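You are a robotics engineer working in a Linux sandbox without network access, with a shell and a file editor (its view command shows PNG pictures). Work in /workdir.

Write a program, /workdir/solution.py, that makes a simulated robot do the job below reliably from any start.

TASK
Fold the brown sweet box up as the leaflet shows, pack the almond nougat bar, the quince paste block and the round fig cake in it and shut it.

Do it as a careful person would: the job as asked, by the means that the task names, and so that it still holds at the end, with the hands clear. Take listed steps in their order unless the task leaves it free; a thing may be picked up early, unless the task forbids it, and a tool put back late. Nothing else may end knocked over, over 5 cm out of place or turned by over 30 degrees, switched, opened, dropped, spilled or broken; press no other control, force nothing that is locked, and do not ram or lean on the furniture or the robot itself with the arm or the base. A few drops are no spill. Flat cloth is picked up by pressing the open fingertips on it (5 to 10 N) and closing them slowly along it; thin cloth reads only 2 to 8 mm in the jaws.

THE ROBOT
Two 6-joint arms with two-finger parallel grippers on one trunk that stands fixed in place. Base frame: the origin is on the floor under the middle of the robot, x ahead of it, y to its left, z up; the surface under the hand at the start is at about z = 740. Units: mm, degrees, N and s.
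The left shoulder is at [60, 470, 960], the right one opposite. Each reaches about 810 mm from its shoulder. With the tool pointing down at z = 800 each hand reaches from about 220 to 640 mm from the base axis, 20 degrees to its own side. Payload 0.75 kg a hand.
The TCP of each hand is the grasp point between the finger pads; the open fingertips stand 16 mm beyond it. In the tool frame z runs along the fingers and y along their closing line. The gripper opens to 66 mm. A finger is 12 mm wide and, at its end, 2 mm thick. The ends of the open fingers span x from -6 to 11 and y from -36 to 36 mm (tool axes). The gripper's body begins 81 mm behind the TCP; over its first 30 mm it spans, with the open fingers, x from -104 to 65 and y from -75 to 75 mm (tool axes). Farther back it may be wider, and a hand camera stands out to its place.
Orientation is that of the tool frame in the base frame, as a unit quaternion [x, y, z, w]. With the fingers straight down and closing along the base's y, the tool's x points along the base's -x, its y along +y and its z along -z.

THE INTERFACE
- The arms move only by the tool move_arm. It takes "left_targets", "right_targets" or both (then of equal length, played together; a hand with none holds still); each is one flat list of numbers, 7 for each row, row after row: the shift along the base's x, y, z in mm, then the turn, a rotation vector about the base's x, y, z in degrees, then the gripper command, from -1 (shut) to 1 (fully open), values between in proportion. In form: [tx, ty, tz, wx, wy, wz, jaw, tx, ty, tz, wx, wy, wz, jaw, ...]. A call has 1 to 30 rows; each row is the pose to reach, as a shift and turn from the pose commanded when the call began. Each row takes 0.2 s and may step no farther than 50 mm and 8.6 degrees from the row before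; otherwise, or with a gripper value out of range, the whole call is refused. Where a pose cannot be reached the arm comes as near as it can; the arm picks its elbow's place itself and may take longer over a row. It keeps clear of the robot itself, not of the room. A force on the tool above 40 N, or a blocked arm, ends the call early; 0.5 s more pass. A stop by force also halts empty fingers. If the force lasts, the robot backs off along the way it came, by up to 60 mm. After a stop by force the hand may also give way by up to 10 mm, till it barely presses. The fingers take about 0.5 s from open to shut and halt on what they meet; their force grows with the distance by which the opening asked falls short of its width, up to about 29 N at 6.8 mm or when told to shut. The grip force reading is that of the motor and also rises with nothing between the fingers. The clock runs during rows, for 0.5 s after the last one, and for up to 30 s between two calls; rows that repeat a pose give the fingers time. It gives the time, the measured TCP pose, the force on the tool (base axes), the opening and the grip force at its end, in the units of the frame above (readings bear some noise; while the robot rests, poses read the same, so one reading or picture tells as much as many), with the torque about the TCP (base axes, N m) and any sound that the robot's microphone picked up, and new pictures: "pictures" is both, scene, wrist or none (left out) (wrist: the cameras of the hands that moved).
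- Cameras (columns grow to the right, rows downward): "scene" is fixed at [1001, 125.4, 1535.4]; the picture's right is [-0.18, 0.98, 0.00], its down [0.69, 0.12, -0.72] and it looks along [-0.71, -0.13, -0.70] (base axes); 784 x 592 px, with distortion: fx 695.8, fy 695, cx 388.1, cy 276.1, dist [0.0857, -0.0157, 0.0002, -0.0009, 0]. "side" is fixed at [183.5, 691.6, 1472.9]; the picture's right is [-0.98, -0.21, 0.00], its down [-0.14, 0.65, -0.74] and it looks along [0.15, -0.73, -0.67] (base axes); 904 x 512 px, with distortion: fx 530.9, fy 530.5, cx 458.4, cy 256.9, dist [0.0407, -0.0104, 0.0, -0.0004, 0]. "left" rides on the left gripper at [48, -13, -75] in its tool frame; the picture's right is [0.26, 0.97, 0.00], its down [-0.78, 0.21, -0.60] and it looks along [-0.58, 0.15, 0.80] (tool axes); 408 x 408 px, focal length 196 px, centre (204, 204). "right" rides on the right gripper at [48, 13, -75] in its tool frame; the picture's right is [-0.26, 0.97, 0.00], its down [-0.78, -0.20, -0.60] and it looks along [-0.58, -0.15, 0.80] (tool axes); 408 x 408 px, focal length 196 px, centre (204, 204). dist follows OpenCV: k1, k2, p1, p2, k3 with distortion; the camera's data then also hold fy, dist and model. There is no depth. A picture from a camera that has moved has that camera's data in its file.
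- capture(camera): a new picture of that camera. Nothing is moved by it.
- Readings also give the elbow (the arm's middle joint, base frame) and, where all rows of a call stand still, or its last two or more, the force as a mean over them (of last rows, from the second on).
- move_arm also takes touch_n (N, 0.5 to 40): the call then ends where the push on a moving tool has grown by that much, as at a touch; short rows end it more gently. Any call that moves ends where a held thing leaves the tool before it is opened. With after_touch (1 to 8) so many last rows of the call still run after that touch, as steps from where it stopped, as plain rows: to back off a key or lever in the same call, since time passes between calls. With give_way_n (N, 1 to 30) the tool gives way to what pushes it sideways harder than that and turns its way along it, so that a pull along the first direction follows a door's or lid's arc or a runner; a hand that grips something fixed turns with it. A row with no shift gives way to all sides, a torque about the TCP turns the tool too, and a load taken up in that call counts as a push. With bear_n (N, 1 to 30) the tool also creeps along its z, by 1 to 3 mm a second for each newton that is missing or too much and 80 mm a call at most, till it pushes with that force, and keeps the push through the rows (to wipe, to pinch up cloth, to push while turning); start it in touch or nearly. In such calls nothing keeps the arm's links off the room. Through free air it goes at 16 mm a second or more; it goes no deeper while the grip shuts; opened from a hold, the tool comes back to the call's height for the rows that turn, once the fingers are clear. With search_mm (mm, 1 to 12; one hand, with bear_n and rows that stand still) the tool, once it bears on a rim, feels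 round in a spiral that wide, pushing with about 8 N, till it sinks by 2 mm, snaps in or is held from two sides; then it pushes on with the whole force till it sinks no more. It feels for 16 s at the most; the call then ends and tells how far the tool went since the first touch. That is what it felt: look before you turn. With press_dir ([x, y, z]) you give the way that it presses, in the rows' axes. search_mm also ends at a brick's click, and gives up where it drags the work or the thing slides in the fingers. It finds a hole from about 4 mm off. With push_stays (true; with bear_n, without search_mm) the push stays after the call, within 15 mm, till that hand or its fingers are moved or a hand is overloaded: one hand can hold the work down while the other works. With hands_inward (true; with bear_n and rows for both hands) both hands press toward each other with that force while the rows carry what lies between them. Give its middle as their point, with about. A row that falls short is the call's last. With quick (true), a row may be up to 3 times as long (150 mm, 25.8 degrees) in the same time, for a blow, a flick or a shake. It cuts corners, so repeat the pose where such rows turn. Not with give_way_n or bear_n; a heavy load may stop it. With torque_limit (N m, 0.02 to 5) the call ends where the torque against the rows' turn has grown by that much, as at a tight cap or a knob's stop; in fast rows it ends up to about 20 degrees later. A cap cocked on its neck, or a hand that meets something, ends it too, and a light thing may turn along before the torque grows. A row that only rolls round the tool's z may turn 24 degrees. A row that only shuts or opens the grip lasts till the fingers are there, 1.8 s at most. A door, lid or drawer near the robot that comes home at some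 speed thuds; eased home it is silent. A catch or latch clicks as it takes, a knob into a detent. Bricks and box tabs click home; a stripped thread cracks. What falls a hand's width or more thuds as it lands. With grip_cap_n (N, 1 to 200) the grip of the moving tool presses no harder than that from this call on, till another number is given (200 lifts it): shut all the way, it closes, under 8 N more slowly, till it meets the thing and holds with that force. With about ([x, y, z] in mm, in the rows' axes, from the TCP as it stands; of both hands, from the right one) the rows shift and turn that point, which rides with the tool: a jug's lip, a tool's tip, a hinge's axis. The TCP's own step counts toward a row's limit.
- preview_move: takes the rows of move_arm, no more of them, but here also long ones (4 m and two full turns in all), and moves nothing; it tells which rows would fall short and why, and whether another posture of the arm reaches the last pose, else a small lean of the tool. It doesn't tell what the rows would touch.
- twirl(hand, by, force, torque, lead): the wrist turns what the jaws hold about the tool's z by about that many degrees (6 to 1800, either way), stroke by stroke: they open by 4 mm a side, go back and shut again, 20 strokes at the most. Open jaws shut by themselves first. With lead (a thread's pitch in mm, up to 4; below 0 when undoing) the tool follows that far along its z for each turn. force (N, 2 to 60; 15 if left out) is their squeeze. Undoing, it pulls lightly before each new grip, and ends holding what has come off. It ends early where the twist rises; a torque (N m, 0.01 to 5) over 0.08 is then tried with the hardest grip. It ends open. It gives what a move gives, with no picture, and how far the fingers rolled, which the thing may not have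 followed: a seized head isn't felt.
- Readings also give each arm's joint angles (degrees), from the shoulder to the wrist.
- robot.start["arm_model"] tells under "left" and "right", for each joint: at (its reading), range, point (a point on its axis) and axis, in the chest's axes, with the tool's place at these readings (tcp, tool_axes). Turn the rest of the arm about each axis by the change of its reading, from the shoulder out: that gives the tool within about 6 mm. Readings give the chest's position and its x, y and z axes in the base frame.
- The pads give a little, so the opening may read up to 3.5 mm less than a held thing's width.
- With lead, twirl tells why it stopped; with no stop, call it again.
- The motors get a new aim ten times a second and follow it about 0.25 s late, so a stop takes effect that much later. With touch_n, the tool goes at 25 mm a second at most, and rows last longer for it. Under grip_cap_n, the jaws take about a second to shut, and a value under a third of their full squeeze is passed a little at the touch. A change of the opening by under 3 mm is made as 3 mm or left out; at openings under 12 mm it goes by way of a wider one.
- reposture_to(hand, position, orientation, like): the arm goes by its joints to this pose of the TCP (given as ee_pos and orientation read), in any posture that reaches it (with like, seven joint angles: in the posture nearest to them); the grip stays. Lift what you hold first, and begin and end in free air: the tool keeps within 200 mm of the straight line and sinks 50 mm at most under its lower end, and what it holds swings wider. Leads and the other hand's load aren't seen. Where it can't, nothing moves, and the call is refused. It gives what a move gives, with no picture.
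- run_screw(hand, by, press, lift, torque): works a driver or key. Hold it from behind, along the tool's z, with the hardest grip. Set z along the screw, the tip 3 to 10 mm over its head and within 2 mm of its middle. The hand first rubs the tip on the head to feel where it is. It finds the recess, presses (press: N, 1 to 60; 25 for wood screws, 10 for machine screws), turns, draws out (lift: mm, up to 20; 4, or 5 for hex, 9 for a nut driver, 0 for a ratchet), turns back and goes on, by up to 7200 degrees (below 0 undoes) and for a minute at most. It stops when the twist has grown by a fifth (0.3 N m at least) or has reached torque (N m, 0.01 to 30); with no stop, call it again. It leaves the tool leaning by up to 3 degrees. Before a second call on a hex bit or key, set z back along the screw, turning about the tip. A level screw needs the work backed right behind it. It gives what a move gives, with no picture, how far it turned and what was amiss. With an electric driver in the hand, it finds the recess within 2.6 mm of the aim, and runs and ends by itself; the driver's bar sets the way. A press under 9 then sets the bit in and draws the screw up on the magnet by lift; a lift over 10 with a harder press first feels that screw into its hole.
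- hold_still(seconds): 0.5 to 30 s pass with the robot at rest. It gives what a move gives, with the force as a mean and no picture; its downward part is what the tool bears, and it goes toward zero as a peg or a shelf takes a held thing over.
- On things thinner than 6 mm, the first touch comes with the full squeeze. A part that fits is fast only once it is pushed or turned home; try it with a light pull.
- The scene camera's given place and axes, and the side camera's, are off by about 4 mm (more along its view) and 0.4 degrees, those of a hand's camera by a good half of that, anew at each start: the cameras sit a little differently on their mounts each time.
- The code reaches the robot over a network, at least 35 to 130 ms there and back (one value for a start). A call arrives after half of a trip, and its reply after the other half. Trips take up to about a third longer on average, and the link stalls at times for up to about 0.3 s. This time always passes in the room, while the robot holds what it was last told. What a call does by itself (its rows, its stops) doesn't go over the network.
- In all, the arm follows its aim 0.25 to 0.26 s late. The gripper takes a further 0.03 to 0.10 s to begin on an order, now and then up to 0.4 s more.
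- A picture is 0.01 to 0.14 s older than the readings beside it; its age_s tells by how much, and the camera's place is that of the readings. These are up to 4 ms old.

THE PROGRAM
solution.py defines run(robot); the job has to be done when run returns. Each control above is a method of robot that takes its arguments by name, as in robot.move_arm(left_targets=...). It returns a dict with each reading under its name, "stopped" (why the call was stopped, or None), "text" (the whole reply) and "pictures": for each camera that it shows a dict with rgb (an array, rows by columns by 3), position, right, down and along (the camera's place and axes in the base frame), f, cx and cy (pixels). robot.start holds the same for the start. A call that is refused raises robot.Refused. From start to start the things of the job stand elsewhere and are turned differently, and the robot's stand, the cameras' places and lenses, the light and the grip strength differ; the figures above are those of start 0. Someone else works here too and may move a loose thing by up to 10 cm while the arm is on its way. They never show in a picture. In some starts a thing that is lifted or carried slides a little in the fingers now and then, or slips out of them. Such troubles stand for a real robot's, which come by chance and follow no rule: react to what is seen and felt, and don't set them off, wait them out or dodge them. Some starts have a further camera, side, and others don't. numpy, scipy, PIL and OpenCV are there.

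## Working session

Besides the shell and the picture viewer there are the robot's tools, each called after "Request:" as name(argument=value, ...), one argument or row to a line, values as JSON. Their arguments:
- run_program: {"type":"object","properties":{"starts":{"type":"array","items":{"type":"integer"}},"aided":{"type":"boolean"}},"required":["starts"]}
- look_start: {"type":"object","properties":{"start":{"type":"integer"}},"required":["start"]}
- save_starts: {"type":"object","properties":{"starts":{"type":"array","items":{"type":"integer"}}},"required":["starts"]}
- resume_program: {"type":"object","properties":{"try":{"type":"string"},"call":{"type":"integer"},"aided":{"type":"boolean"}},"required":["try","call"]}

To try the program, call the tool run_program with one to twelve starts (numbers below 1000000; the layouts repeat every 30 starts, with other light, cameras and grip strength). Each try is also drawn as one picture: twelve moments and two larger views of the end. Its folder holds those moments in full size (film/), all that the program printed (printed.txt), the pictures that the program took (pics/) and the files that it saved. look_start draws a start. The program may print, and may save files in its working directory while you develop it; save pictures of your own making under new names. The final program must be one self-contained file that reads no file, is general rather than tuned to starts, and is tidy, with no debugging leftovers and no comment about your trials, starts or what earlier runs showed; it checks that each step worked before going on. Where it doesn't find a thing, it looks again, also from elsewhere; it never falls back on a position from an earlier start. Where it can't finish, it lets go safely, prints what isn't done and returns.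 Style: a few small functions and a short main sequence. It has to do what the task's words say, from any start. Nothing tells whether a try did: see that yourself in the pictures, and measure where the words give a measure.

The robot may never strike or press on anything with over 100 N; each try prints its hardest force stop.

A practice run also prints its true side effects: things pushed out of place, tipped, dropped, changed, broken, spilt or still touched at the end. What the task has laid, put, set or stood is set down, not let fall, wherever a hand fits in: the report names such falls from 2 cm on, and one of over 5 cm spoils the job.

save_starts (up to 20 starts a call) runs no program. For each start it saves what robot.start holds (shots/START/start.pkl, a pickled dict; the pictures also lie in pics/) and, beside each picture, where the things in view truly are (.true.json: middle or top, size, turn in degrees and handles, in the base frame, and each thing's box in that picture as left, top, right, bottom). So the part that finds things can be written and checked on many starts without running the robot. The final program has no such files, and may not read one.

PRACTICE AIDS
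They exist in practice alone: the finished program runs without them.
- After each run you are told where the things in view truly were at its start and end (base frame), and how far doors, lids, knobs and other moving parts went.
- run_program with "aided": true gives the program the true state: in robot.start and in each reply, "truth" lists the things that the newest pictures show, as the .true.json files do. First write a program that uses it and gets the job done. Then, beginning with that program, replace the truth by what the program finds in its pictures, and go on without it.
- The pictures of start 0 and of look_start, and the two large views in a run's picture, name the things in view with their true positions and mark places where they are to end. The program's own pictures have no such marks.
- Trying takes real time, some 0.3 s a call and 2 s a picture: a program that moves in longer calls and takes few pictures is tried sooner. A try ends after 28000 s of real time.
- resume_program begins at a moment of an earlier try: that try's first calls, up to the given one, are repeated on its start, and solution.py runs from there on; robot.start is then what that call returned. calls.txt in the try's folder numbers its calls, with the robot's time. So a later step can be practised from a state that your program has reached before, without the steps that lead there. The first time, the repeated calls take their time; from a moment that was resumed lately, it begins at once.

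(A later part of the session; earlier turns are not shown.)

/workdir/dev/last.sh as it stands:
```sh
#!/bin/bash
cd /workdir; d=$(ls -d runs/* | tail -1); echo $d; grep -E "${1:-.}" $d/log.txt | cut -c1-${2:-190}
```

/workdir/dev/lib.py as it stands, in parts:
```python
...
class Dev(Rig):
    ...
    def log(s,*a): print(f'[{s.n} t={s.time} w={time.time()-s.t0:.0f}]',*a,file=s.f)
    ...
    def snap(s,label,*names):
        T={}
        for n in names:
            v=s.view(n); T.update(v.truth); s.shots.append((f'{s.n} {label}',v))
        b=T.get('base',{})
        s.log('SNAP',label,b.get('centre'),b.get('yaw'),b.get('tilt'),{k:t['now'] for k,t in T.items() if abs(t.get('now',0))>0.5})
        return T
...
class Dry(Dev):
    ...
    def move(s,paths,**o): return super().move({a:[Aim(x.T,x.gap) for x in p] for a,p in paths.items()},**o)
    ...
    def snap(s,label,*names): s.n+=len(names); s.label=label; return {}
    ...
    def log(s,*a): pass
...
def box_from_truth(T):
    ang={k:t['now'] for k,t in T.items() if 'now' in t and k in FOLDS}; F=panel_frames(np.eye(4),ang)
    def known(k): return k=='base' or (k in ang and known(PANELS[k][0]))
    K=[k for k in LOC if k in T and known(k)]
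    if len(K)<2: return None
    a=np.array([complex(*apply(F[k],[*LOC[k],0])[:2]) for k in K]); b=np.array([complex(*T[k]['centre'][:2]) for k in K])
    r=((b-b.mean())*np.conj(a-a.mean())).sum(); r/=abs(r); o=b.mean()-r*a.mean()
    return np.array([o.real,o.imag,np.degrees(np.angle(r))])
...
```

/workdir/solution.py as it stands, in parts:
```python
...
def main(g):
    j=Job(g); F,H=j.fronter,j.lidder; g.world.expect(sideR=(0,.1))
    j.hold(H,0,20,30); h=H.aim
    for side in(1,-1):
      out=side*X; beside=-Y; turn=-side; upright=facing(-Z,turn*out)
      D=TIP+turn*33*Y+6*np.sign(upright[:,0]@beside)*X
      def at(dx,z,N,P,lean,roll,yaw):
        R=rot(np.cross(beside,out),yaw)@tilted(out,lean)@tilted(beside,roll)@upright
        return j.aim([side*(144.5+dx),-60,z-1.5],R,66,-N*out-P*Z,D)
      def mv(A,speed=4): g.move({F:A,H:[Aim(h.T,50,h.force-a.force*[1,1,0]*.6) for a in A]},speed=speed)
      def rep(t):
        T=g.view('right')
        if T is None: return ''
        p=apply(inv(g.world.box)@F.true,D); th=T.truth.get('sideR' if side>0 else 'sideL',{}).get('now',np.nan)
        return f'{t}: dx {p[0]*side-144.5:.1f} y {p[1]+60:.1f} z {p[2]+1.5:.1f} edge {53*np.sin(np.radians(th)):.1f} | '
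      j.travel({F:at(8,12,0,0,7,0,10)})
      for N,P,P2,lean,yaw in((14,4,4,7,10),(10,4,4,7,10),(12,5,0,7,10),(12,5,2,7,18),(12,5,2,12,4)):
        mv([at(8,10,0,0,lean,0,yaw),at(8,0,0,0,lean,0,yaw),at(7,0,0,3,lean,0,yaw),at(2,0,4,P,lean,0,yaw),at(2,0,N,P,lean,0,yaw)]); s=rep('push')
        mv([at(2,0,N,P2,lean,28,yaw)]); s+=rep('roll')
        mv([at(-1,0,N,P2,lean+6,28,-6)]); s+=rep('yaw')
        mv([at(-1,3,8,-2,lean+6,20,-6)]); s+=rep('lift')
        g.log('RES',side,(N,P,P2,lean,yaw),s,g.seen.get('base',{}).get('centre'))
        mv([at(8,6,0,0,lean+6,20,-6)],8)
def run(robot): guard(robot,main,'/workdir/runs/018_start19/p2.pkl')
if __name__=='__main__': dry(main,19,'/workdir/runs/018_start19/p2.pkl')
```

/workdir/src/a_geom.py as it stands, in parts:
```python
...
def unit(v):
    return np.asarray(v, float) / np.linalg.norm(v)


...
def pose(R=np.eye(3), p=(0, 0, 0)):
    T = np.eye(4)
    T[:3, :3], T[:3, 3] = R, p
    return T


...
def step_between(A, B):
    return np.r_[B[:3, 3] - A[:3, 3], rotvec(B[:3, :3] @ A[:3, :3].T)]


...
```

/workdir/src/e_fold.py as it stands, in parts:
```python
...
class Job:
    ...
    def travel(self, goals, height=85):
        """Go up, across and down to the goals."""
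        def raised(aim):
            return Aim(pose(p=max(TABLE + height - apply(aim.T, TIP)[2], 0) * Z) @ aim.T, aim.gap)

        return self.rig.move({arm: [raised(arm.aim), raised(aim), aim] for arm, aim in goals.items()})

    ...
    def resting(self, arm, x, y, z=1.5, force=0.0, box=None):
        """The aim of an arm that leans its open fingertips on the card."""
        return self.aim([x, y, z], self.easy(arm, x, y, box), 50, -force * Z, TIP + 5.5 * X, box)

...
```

Request:
resume_program(
  try="018_start19",
  call=46,
  aided=true,
)

```text
start 19: the program ran to its end; ended at 125 s after 39 calls; force stops 0; side effects: sweet box is still touched; picture: runs/019_start19/film.png
truly, at the start (base frame, mm): brown sweet box middle [404.0, -196.0, 741.0], turned -3.0 degrees; almond nougat bar middle [308.0, -535.0, 750.0], turned -124.0 degrees; brown sweet box inside top [404.0, -194.0, 743.0], turned -3.0 degrees; quince paste block middle [447.0, -585.0, 751.0], turned -19.0 degrees; round fig cake middle [399.0, 275.0, 751.0], turned 48.0 degrees; brown sweet box left lid wing middle [307.0, 54.0, 741.0], turned to 0.0 degrees (shut 90.0, open 0.0); brown sweet box left back ear middle [292.0, -68.0, 741.0], turned to 0.0 degrees (shut 90.0, open 0.0); brown sweet box lid middle [415.0, 45.0, 741.0], turned to 0.0 degrees (shut 90.0, open 0.0); brown sweet box back wall middle [409.0, -72.0, 741.0], turned to -0.0 degrees (shut 90.0, open 0.0); brown sweet box left side middle [286.0, -190.0, 741.0], turned to 0.0 degrees (shut 90.0, open 0.0); brown sweet box lid flap middle [420.0, 159.0, 741.0], turned to 0.0 degrees (shut 90.0, open 0.0); brown sweet box right lid wing middle [523.0, 44.0, 741.0], turned to 0.0 degrees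 (shut 90.0, open 0.0); brown sweet box right back ear middle [527.0, -79.0, 741.0], turned to 0.0 degrees (shut 90.0, open 0.0); brown sweet box inner wall middle [395.0, -378.0, 741.0], turned to -0.0 degrees (shut 90.0, open 0.0); brown sweet box wall top middle [396.0, -349.0, 741.0], turned to -0.0 degrees (shut 90.0, open 0.0); brown sweet box front wall middle [398.0, -319.0, 741.0], turned to -0.0 degrees (shut 90.0, open 0.0)
truly, at the end (base frame, mm): brown sweet box middle [408.0, -110.0, 741.0], turned 0.0 degrees; almond nougat bar middle [308.0, -535.0, 750.0], turned -124.0 degrees; brown sweet box inside top [408.0, -108.0, 743.0], turned 0.0 degrees; quince paste block middle [447.0, -585.0, 751.0], turned -19.0 degrees; round fig cake middle [401.0, 294.0, 751.0], turned 57.0 degrees; brown sweet box right side middle [526.0, -109.0, 742.0], turned to 1.0 degrees (shut 90.0, open 0.0); brown sweet box right front ear middle [527.0, -232.0, 742.0], turned to 0.0 degrees (shut 90.0, open 0.0); brown sweet box back wall middle [407.0, 13.0, 741.0], turned to 0.0 degrees (shut 90.0, open 0.0); brown sweet box left side middle [290.0, -110.0, 742.0], turned to 0.0 degrees (shut 90.0, open 0.0); brown sweet box front wall middle [409.0, -233.0, 742.0], turned to 0.0 degrees (shut 90.0, open 0.0); brown sweet box left back ear middle [289.0, 12.0, 742.0], turned to 0.1 degrees (shut 90.0, open 0.0); brown sweet box right back ear middle [525.0, 13.0, 742.0], turned to 0.0 degrees (shut 90.0, open 0.0); brown sweet box wall top middle [409.0, -263.0, 742.0], turned to -0.0 degrees (shut 90.0, open 0.0); brown sweet box inner wall middle [409.0, -292.0, 742.0], turned to 0.0 degrees (shut 90.0, open 0.0); brown sweet box left front ear middle [291.0, -233.0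, 742.0], turned to 0.0 degrees (shut 90.0, open 0.0); brown sweet box lid middle [407.0, 131.0, 741.0], turned to -0.0 degrees (shut 90.0, open 0.0)
truly, parts that move: brown sweet box left lid wing turns from 90 (shut) to 0 (open) degrees: 0 at the start, 0 to 0 on the way, 0 at the end; brown sweet box left back ear turns from 90 (shut) to 0 (open) degrees: 0 at the start, 0 to 0.1 on the way, 0.1 at the end; brown sweet box lid turns from 90 (shut) to 0 (open) degrees: 0 at the start, 0 to 0 on the way, -0 at the end; brown sweet box back wall turns from 90 (shut) to 0 (open) degrees: -0 at the start, -0 to -0 on the way, 0 at the end; brown sweet box left side turns from 90 (shut) to 0 (open) degrees: 0 at the start, 0 to 0 on the way, 0 at the end; brown sweet box lid flap turns from 90 (shut) to 0 (open) degrees: 0 at the start, 0 to 0.2 on the way, 0.2 at the end; brown sweet box right lid wing turns from 90 (shut) to 0 (open) degrees: 0 at the start, 0 to 0.1 on the way, 0.1 at the end; brown sweet box right back ear turns from 90 (shut) to 0 (open) degrees: 0 at the start, 0 to 0 on the way, 0 at the end
le "solution.py", line 12, in mv
    def mv(A,speed=4): g.move({F:A,H:[Aim(h.T,50,h.force-a.force*[1,1,0]*.6) for a in A]},speed=speed)
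                       ~~~~~~^^^^^^^^^^^^^^^^^^^^^^^^^^^^^^^^^^^^^^^^^^^^^^^^^^^^^^^^^^^^^^^^^^^^^^^^^
  File "/workdir/src/d_motion.py", line 95, in move
    rows[arm] += [(arm.command_for(step), step.gap) for step in steps]
                   ~~~~~~~~~~~~~~~^^^^^^
  File "/workdir/src/d_motion.py", line 67, in command_for
    raise Failed(f"the {self.hand} hand cannot reach {aim.T[:3, 3].round()}")
lib.Failed: the right hand cannot reach [ 538. -164.  772.]
```

```bash
bash /workdir/dev/last.sh 'RES|Error|Fail|reach|sound|stop' 280
```

```text
runs/019_start19
[57 t=96.2 w=27] RES 1 (14, 4, 4, 7, 10) push: dx 1.3 y -1.1 z -0.0 edge 0.3 | roll: dx -0.2 y -0.5 z 0.5 edge 5.5 | yaw: dx -2.4 y -0.8 z 0.9 edge 5.6 | lift: dx -2.1 y -1.4 z 1.9 edge 7.3 |  [408.0, -110.0, 741.0]
[66 t=105.0 w=43] RES 1 (10, 4, 4, 7, 10) push: dx 0.9 y -1.1 z -0.1 edge 0.6 | roll: dx 0.4 y -0.7 z 0.5 edge 5.5 | yaw: dx -1.8 y -0.8 z 0.6 edge 5.3 | lift: dx -2.0 y -1.4 z 2.8 edge 7.9 |  [408.0, -110.0, 741.0]
[75 t=114.2 w=60] RES 1 (12, 5, 0, 7, 10) push: dx 0.4 y -1.5 z 0.2 edge 0.7 | roll: dx -0.7 y -0.5 z 0.3 edge 6.3 | yaw: dx -2.7 y -1.0 z 0.7 edge 6.5 | lift: dx -2.6 y -1.2 z 1.5 edge 7.9 |  [408.0, -110.0, 741.0]
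[84 t=124.0 w=78] RES 1 (12, 5, 2, 7, 18) push: dx 1.7 y -1.5 z 0.2 edge 0.7 | roll: dx 0.6 y -0.1 z 0.8 edge 6.3 | yaw: dx -2.9 y -0.8 z 0.8 edge 6.4 | lift: dx -2.9 y -1.2 z 1.3 edge 7.6 |  [408.0, -110.0, 741.0]
    raise Failed(f"the {self.hand} hand cannot reach {aim.T[:3, 3].round()}")
lib.Failed: the right hand cannot reach [ 538. -164.  772.]
```

```bash
cd /workdir
python3 - <<'E'
s=open('solution.py').read()
s=s.replace("for side in(1,-1):","for side in(-1,):").replace("(14,4,4,7,10),(10,4,4,7,10),(12,5,0,7,10),(12,5,2,7,18),(12,5,2,12,4)","(12,4,3,7,12),(8,4,3,7,12),(16,4,3,7,12)")
s=s.replace("def run(robot)","""    spots={F:(0,-180),H:(0,240)}
    j.travel({a:j.resting(a,*p,12) for a,p in spots.items()})
    g.move({a:[j.resting(a,*p)] for a,p in spots.items()},speed=5); o=np.zeros(3)
    for d,P in(((-40,0,0),5),((40,0,0),5),((0,-40,0),5),((0,40,0),5),((-40,0,0),14),((40,0,0),14),((0,-40,0),14)):
        f=lambda a,p:(lambda x:Aim(pose(p=o)@x.T,50,P*(.4*unit(d)-Z)))(j.resting(a,*p))
        g.move({a:[f(a,p)] for a,p in spots.items()}); o=o+d
        g.move({a:[f(a,p)] for a,p in spots.items()},speed=8); T=g.snap('drag','scene')
        if T: g.log('RES',d,P,o,box_from_truth(T),[(step_between(a.aim.T,a.true)[:3],a.force) for a in spots])
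def run(robot)""")
open('solution.py','w').write(s)
E
python3 solution.py 2>&1 | tail -3
```

```text
dry 76  [('r', [-120.0, -47.0, 23.0]), ('l', [5.0, 7.0, 19.0])] {'rq5': 11, 'rplat': 16, 'hands': 20}
dry 77  [('r', [7.0, -178.0, 15.0]), ('l', [8.0, 236.0, 17.0])] {'rplat': 24, 'hands': 20}
dry ok 99
```

```bash
cd /workdir && ls && wc -l src/* dev/* solution.py
```

```text
dev
m1.png
pics
runs
shots
solution.py
src
start0
     122 src/a_geom.py
      82 src/b_model.py
     221 src/c_vision.py
     134 src/d_motion.py
     128 src/e_fold.py
       0 dev/__pycache__
  110805 dev/an1.pkl
      20 dev/an1.py
      29 dev/an2.py
       9 dev/an3.py
      21 dev/an4.py
      19 dev/an5.py
      24 dev/an6.py
      26 dev/an7.py
       9 dev/an8.py
      13 dev/an9.py
      66 dev/fit0.py
      35 dev/kin.py
       2 dev/last.sh
     176 dev/lib.py
      46 dev/model.py
      12 dev/mont.py
      13 dev/show.py
      24 dev/util.py
      35 solution.py
  112071 totalwc: dev/__pycache__: Is a directory
```

```bash
cd /workdir && cat src/a_geom.py src/b_model.py src/d_motion.py
```

```text
import cv2
import numpy as np
from scipy.ndimage import gaussian_filter1d, map_coordinates, minimum_filter1d
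from scipy.spatial.transform import Rotation

# ------------------------------------------------------------------ geometry (mm, degrees)

X, Y, Z = np.eye(3)
TABLE = 740.0
HANDS = ("left", "right")


def unit(v):
    return np.asarray(v, float) / np.linalg.norm(v)


def rot(axis, degrees):
    return cv2.Rodrigues(unit(axis) * np.radians(degrees))[0]


def from_rotvec(degrees):
    return cv2.Rodrigues(np.radians(np.asarray(degrees, float)))[0]


def rotvec(R):
    return Rotation.from_matrix(R).as_rotvec(degrees=True)


def pose(R=np.eye(3), p=(0, 0, 0)):
    T = np.eye(4)
    T[:3, :3], T[:3, 3] = R, p
    return T


def inv(T):
    return pose(T[:3, :3].T, -T[:3, 3] @ T[:3, :3])


def turn_about(point, axis, degrees):
    R = rot(axis, degrees)
    return pose(R, point - R @ point)


def apply(T, points):
    return np.asarray(points, float) @ T[:3, :3].T + T[:3, 3]


def nudged(T, step):
    """T shifted by step[:3] and turned about its own origin by step[3:], in base axes."""
    return pose(from_rotvec(step[3:]) @ T[:3, :3], T[:3, 3] + step[:3])


def step_between(A, B):
    return np.r_[B[:3, 3] - A[:3, 3], rotvec(B[:3, :3] @ A[:3, :3].T)]


def in_polygon(polygon, points):
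    x, y = points[:, 0, None], points[:, 1, None]
    a = np.asarray(polygon, float)
    b = np.roll(a, -1, 0)
    across = a[:, 0] + (y - a[:, 1]) * (b[:, 0] - a[:, 0]) / (b[:, 1] - a[:, 1] + 1e-9)
    return (((a[:, 1] > y) != (b[:, 1] > y)) & (x < across)).sum(1) % 2 == 1


class Chain:
    """The kinematics of one arm."""

    JOINTS = [0, 1, 3, 4, 5, 6]

    def __init__(self, start, hand):
        model, chest = start["arm_model"][hand], np.array(start["chest position"])
        self.at, self.limits, points, axes = (
            np.array(model[key])[self.JOINTS] for key in ("at", "range", "point", "axis"))
        self.points, self.axes = points + chest, np.array([unit(a) for a in axes])
        axes = Rotation.from_matrix(np.array(model["tool_axes"]).T).as_matrix()
        self.tool = pose(axes, np.array(model["tcp"]) + chest)

    def links(self, q):
        """The tool's pose, and a point on each joint's axis with that axis."""
        T, points, axes = np.eye(4), [], []
        for point, axis, turn in zip(self.points, self.axes, q - self.at):
            points.append(apply(T, point))
            axes.append(T[:3, :3] @ axis)
            T = T @ turn_about(point, axis, turn)
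        return T @ self.tool, np.array(points), np.array(axes)

    def fk(self, q):
        return self.links(q)[0]

    def jacobian(self, q):
        T, points, axes = self.links(q)
        return T, np.vstack([np.radians(np.cross(axes, T[:3, 3] - points)).T, axes.T])

    def ik(self, T, q):
        """The joint angles near q that give the pose T, or None."""
        q = np.array(q, float)
        for _ in range(40):
            here, J = self.jacobian(q)
            miss = step_between(here, T)
            if np.abs(miss).max() < 0.02:
                return q
            step = np.linalg.solve(J.T @ J + 1e-3 * np.eye(6), J.T @ miss)
            q += step * min(1, 20 / np.abs(step).max())
        return None

    def torques(self, q, point, force):
        """The joint torques (N m) that exert a force at a point of the tool."""
        T, points, axes = self.links(q)
        return (np.cross(apply(T, point) - points, force) * axes).sum(1) / 1000

    def weight(self, q):
        """The joint torques (N m) from the arm's own weight."""
        T, points, axes = self.links(q)
        middles = [points[0], points[[1, 2]].mean(0), points[[2, 4]].mean(0), points[3],
                   points[[4, 5]].mean(0), apply(T, [-8, 0, -100])]
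        loads = np.triu(np.tile([0, 7.8, 7.4, 0, 1.5, 6.4], (6, 1)))
        return (np.cross(loads @ middles - loads.sum(1)[:, None] * points, -Z) * axes).sum(1) / 1000

    def margin(self, q):
        return min((q - self.limits[:, 0]).min(), (self.limits[:, 1] - q).min())


# ------------------------------------------------------------------ the blank
# Box frame: origin in the middle of the bottom panel, Y toward the lid, Z up.

CARD = 3.0


def both_sides(half):
    return half + [(-x, y) for x, y in half[::-1]]


def mirrored(outline, sx, sy=1):
    return [(sx * x, sy * y) for x, y in outline][::sx * sy]


def blank_panels():
    """name: (parent, point on the crease, crease axis, outline lying flat, anticlockwise)."""
    ear = [(94.5, 93), (142.5, 93), (142.5, 136), (133, 153.3), (94.5, 153.3)]
    wing = [(87, 153), (100.5, 158.5), (114.5, 174), (131.5, 205), (131.5, 308), (87, 326)]
    inner = [(33, -208.5), (35, -211.5), (65, -211.5), (67, -208.5), (85.5, -208.5), (88, -156.5)]
    side = [(91.5, -93), (144.5, -93), (144.5, 93), (91.5, 93)]
    panels = {
        "base": (None, 0 * X, X, both_sides([(91.5, -96.5), (91.5, 96.5)])),
        "front": ("base", -96.5 * Y, -X, both_sides([(91.5, -149.5), (91.5, -96.5)])),
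        "top": ("front", -149.5 * Y, -X, both_sides([(88, -156.5), (88, -149.5)])),
        "inner": ("top", -156.5 * Y, -X, both_sides(inner)),
        "back": ("base", 96.5 * Y, X, both_sides([(91.5, 96.5), (91.5, 149.5)])),
        "lid": ("back", 149.5 * Y, X, both_sides([(87, 149.5), (87, 332.5)])),
        "flap": ("lid", 332.5 * Y, X, both_sides([(82, 332.5), (70.5, 376.5)])),
    }
    for s, tag in ((1, "R"), (-1, "L")):
        panels["side" + tag] = ("base", s * 91.5 * X, -s * Y, mirrored(side, s))
        panels["earF" + tag] = ("side" + tag, -93 * Y, -X, mirrored(ear, s, -1))
        panels["earB" + tag] = ("side" + tag, 93 * Y, X, mirrored(ear, s))
        panels["wing" + tag] = ("lid", s * 87 * X, -s * Y, mirrored(wing, s))
    return panels


PANELS = blank_panels()
NAMES = list(PANELS)
FOLDS = NAMES[1:]


def panel_frames(box, angles):
    """For each panel, the map from flat-blank coordinates to the base frame."""
    frames = {"base": box}
    for name in FOLDS:
        parent, point, axis, _ = PANELS[name]
        frames[name] = frames[parent] @ turn_about(point, axis, angles.get(name, 0))
    return frames


def carried_by(fold, name):
    return name is not None and (name == fold or carried_by(fold, PANELS[name][0]))


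CUT, SLIT, CREASE = range(3)


def blank_marks(spacing=5):
    """Points along the cuts, slits and creases: rows of x, y, outward normal, kind, panel."""
    def on_card(p):
        return any(in_polygon(panel[3], p[None])[0] for panel in PANELS.values())

    marks = [(s * x, -91.2, 0, 1, SLIT, 0) for s in (1, -1) for x in range(35, 66, 4)]
    for index, (name, (parent, point, axis, outline)) in enumerate(PANELS.items()):
        corners = np.array(outline, float)
        for a, b in zip(corners, np.roll(corners, -1, 0)):
            normal, count = unit([b[1] - a[1], a[0] - b[0]]), int(np.linalg.norm(b - a) / spacing)
            for p in a + np.outer((np.arange(count) + 0.5) / max(count, 1), b - a):
                if not on_card(p + 0.5 * normal):
                    marks.append((*p, *normal, CUT, index))
                    if name.startswith("ear") and on_card(p + 6 * normal):
                        marks.append((*(p + 1.5 * normal), *normal, SLIT, index))
                elif parent and abs((p - point[:2]) @ normal) < 0.1:
                    marks.append((*p, *normal, CREASE, index))
    return np.array(marks)


MARKS = blank_marks()
CARRIES = np.array([[carried_by(fold, name) for fold in FOLDS] for name in NAMES])


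# ------------------------------------------------------------------ moving

TIP = np.array([2.5, 0, 16.0])  # the middle of the fingertips in the tool frame
OPEN = 66.0
DOWN = np.diag([-1.0, 1, -1])
GIVE = np.array([0.5, 0.216, 0.252, 0.73, 0.7, 2.0])  # degrees that each joint yields per N m
SAG = np.array([0, 0.16, 0.185, 0.55, 0.42, 0])  # degrees per N m of the arm's own weight
DRAG = np.array([[0.3, 0.2, 0.28, 0.15, 0.13, 0.3], [0, 0.075, 0.065, 0, 0, 0]])  # friction: flat, by weight


class Failed(Exception):
    """A step that cannot be finished."""


def tool(tip, along, closing, finger=0.0):
    """The tool pose with its fingers along `along`, and the fingertip at tool y = finger on `tip`."""
    z = unit(along)
    y = unit(closing - (closing @ z) * z)
    R = np.array([np.cross(y, z), y, z]).T
    return pose(R, np.asarray(tip, float) - R @ (TIP + finger * Y))


class Aim:
    """A true tool pose with its finger gap and the force that the fingertips are to exert."""

    def __init__(self, T, gap, force=(0, 0, 0)):
        self.T, self.gap, self.force = T, gap, np.asarray(force, float)

    def toward(self, other, share):
        return Aim(nudged(self.T, step_between(self.T, other.T) * share),
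                   self.gap + (other.gap - self.gap) * share, self.force + (other.force - self.force) * share)


class Arm:
    """One arm: its readings, the pose last commanded, and where it truly is."""

    def __init__(self, hand, world, start):
        self.hand, self.world, self.chain = hand, world, world.chains[hand]
        self.update(start)
        self.restart(self.read)

    def update(self, reply):
        hand = self.hand
        self.read = pose(Rotation.from_quat(reply[hand + "_orientation"]).as_matrix(), reply[hand + "_ee_pos"])
        self.q = np.array(reply[hand + "_joint angles"])[Chain.JOINTS]
        self.width, self.force = reply[hand + "_grip_width"], np.array(reply[hand + "_ft_force"])

    def restart(self, commanded):
        self.commanded, self.aim = commanded, Aim(self.true, self.width)
        self.planned = self.strained = self.q
        self.heading, self.trim = np.zeros(6), np.zeros(6)

    @property
    def true(self):
        return self.world.correction(self.hand, self.q) @ self.read

    def solve(self, T, q):
        """The joint readings near q at which the tool truly is at T, or None if out of reach."""
        error = self.world[self.hand + " joints"]
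        q = self.chain.ik(inv(self.world.foot(self.hand)) @ T, q + error)
        return q - error if q is not None and self.chain.margin(q - error) > 0.3 else None

    def command_for(self, aim):
        """The pose to command so that the soft joints end up at the aim and exert its force."""
        q = self.solve(nudged(aim.T, self.trim), self.planned)
        if q is None:
            raise Failed(f"the {self.hand} hand cannot reach {aim.T[:3, 3].round()}")
        weight, push = self.chain.weight(q), self.chain.torques(q, TIP, aim.force)
        strained = q + 0.2 * GIVE * push
        self.heading = np.clip(self.heading + (strained - self.strained) / 0.1, -1, 1)
        self.planned, self.strained = q, strained
        q = q - SAG * weight + GIVE * push + (DRAG[0] + DRAG[1] * np.abs(weight - push)) * self.heading
        return self.chain.fk(np.clip(q, *(self.chain.limits + [0.2, -0.2]).T))


class Rig:
    """The robot with what it knows of its world."""

    def __init__(self, robot):
        self.robot = robot
        self.world = World({hand: Chain(robot.start, hand) for hand in HANDS})
        self.arms = {hand: Arm(hand, self.world, robot.start) for hand in HANDS}
        self.fixed = [name for name in robot.start["pictures"] if name not in HANDS]

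    def move(self, paths, speed=25, rest=0, **options):
        """Take arms through their aims in step, at most `speed` mm a row."""
        rows = {arm: [] for arm in paths}
        for aims in zip(*paths.values()):
            count = 1 + int(max(
                max(np.linalg.norm(span[:3]) / speed, np.linalg.norm(span[3:]) / 6)
                + np.linalg.norm(aim.force - arm.aim.force) / 6
                for arm, aim in zip(paths, aims) for span in [step_between(arm.aim.T @ pose(p=TIP), aim.T @ pose(p=TIP))]))
            for arm, aim in zip(paths, aims):
                steps = [arm.aim.toward(aim, (k + 1) / count) for k in range(count)]
                rows[arm] += [(arm.command_for(step), step.gap) for step in steps]
                arm.aim = aim
        rows = {arm: r + r[-1:] * rest for arm, r in rows.items()}
        for first in range(0, len(rows[arm]), 30):
            reply = self.send({arm: r[first:first + 30] for arm, r in rows.items()}, **options)
            if reply["stopped"]:
                break
        return reply

    def send(self, rows, **options):
        targets = {arm.hand + "_targets": [float(v) for T, gap in r for v in (
            *step_between(arm.commanded, T), np.clip(2 * gap / OPEN - 1, -1, 1))] for arm, r in rows.items()}
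        reply = self.robot.move_arm(**targets, **options)
        for arm in self.arms.values():
            arm.update(reply)
        for arm, r in rows.items():
            arm.commanded = r[-1][0]
            if reply["stopped"]:
                arm.restart(arm.read)
        return reply

    def go(self, arm, T, gap=None, force=(0, 0, 0), **options):
        return self.move({arm: [Aim(T, arm.aim.gap if gap is None else gap, force)]}, **options)

    def reposture(self, arm, T):
        """Go by the joints to a pose as it is read; the commanded pose is known from then on."""
        arm.update(self.robot.reposture_to(
            hand=arm.hand, position=T[:3, 3].tolist(), orientation=Rotation.from_matrix(T[:3, :3]).as_quat().tolist()))
        arm.restart(T)

    def wait(self, seconds):
        reply = self.robot.hold_still(seconds=seconds)
        for arm in self.arms.values():
            arm.update(reply)

    def view(self, name):
        picture = self.robot.capture(camera=name)["pictures"][name]
        return View(name, picture, self.arms[name].q if name in HANDS else None)
```

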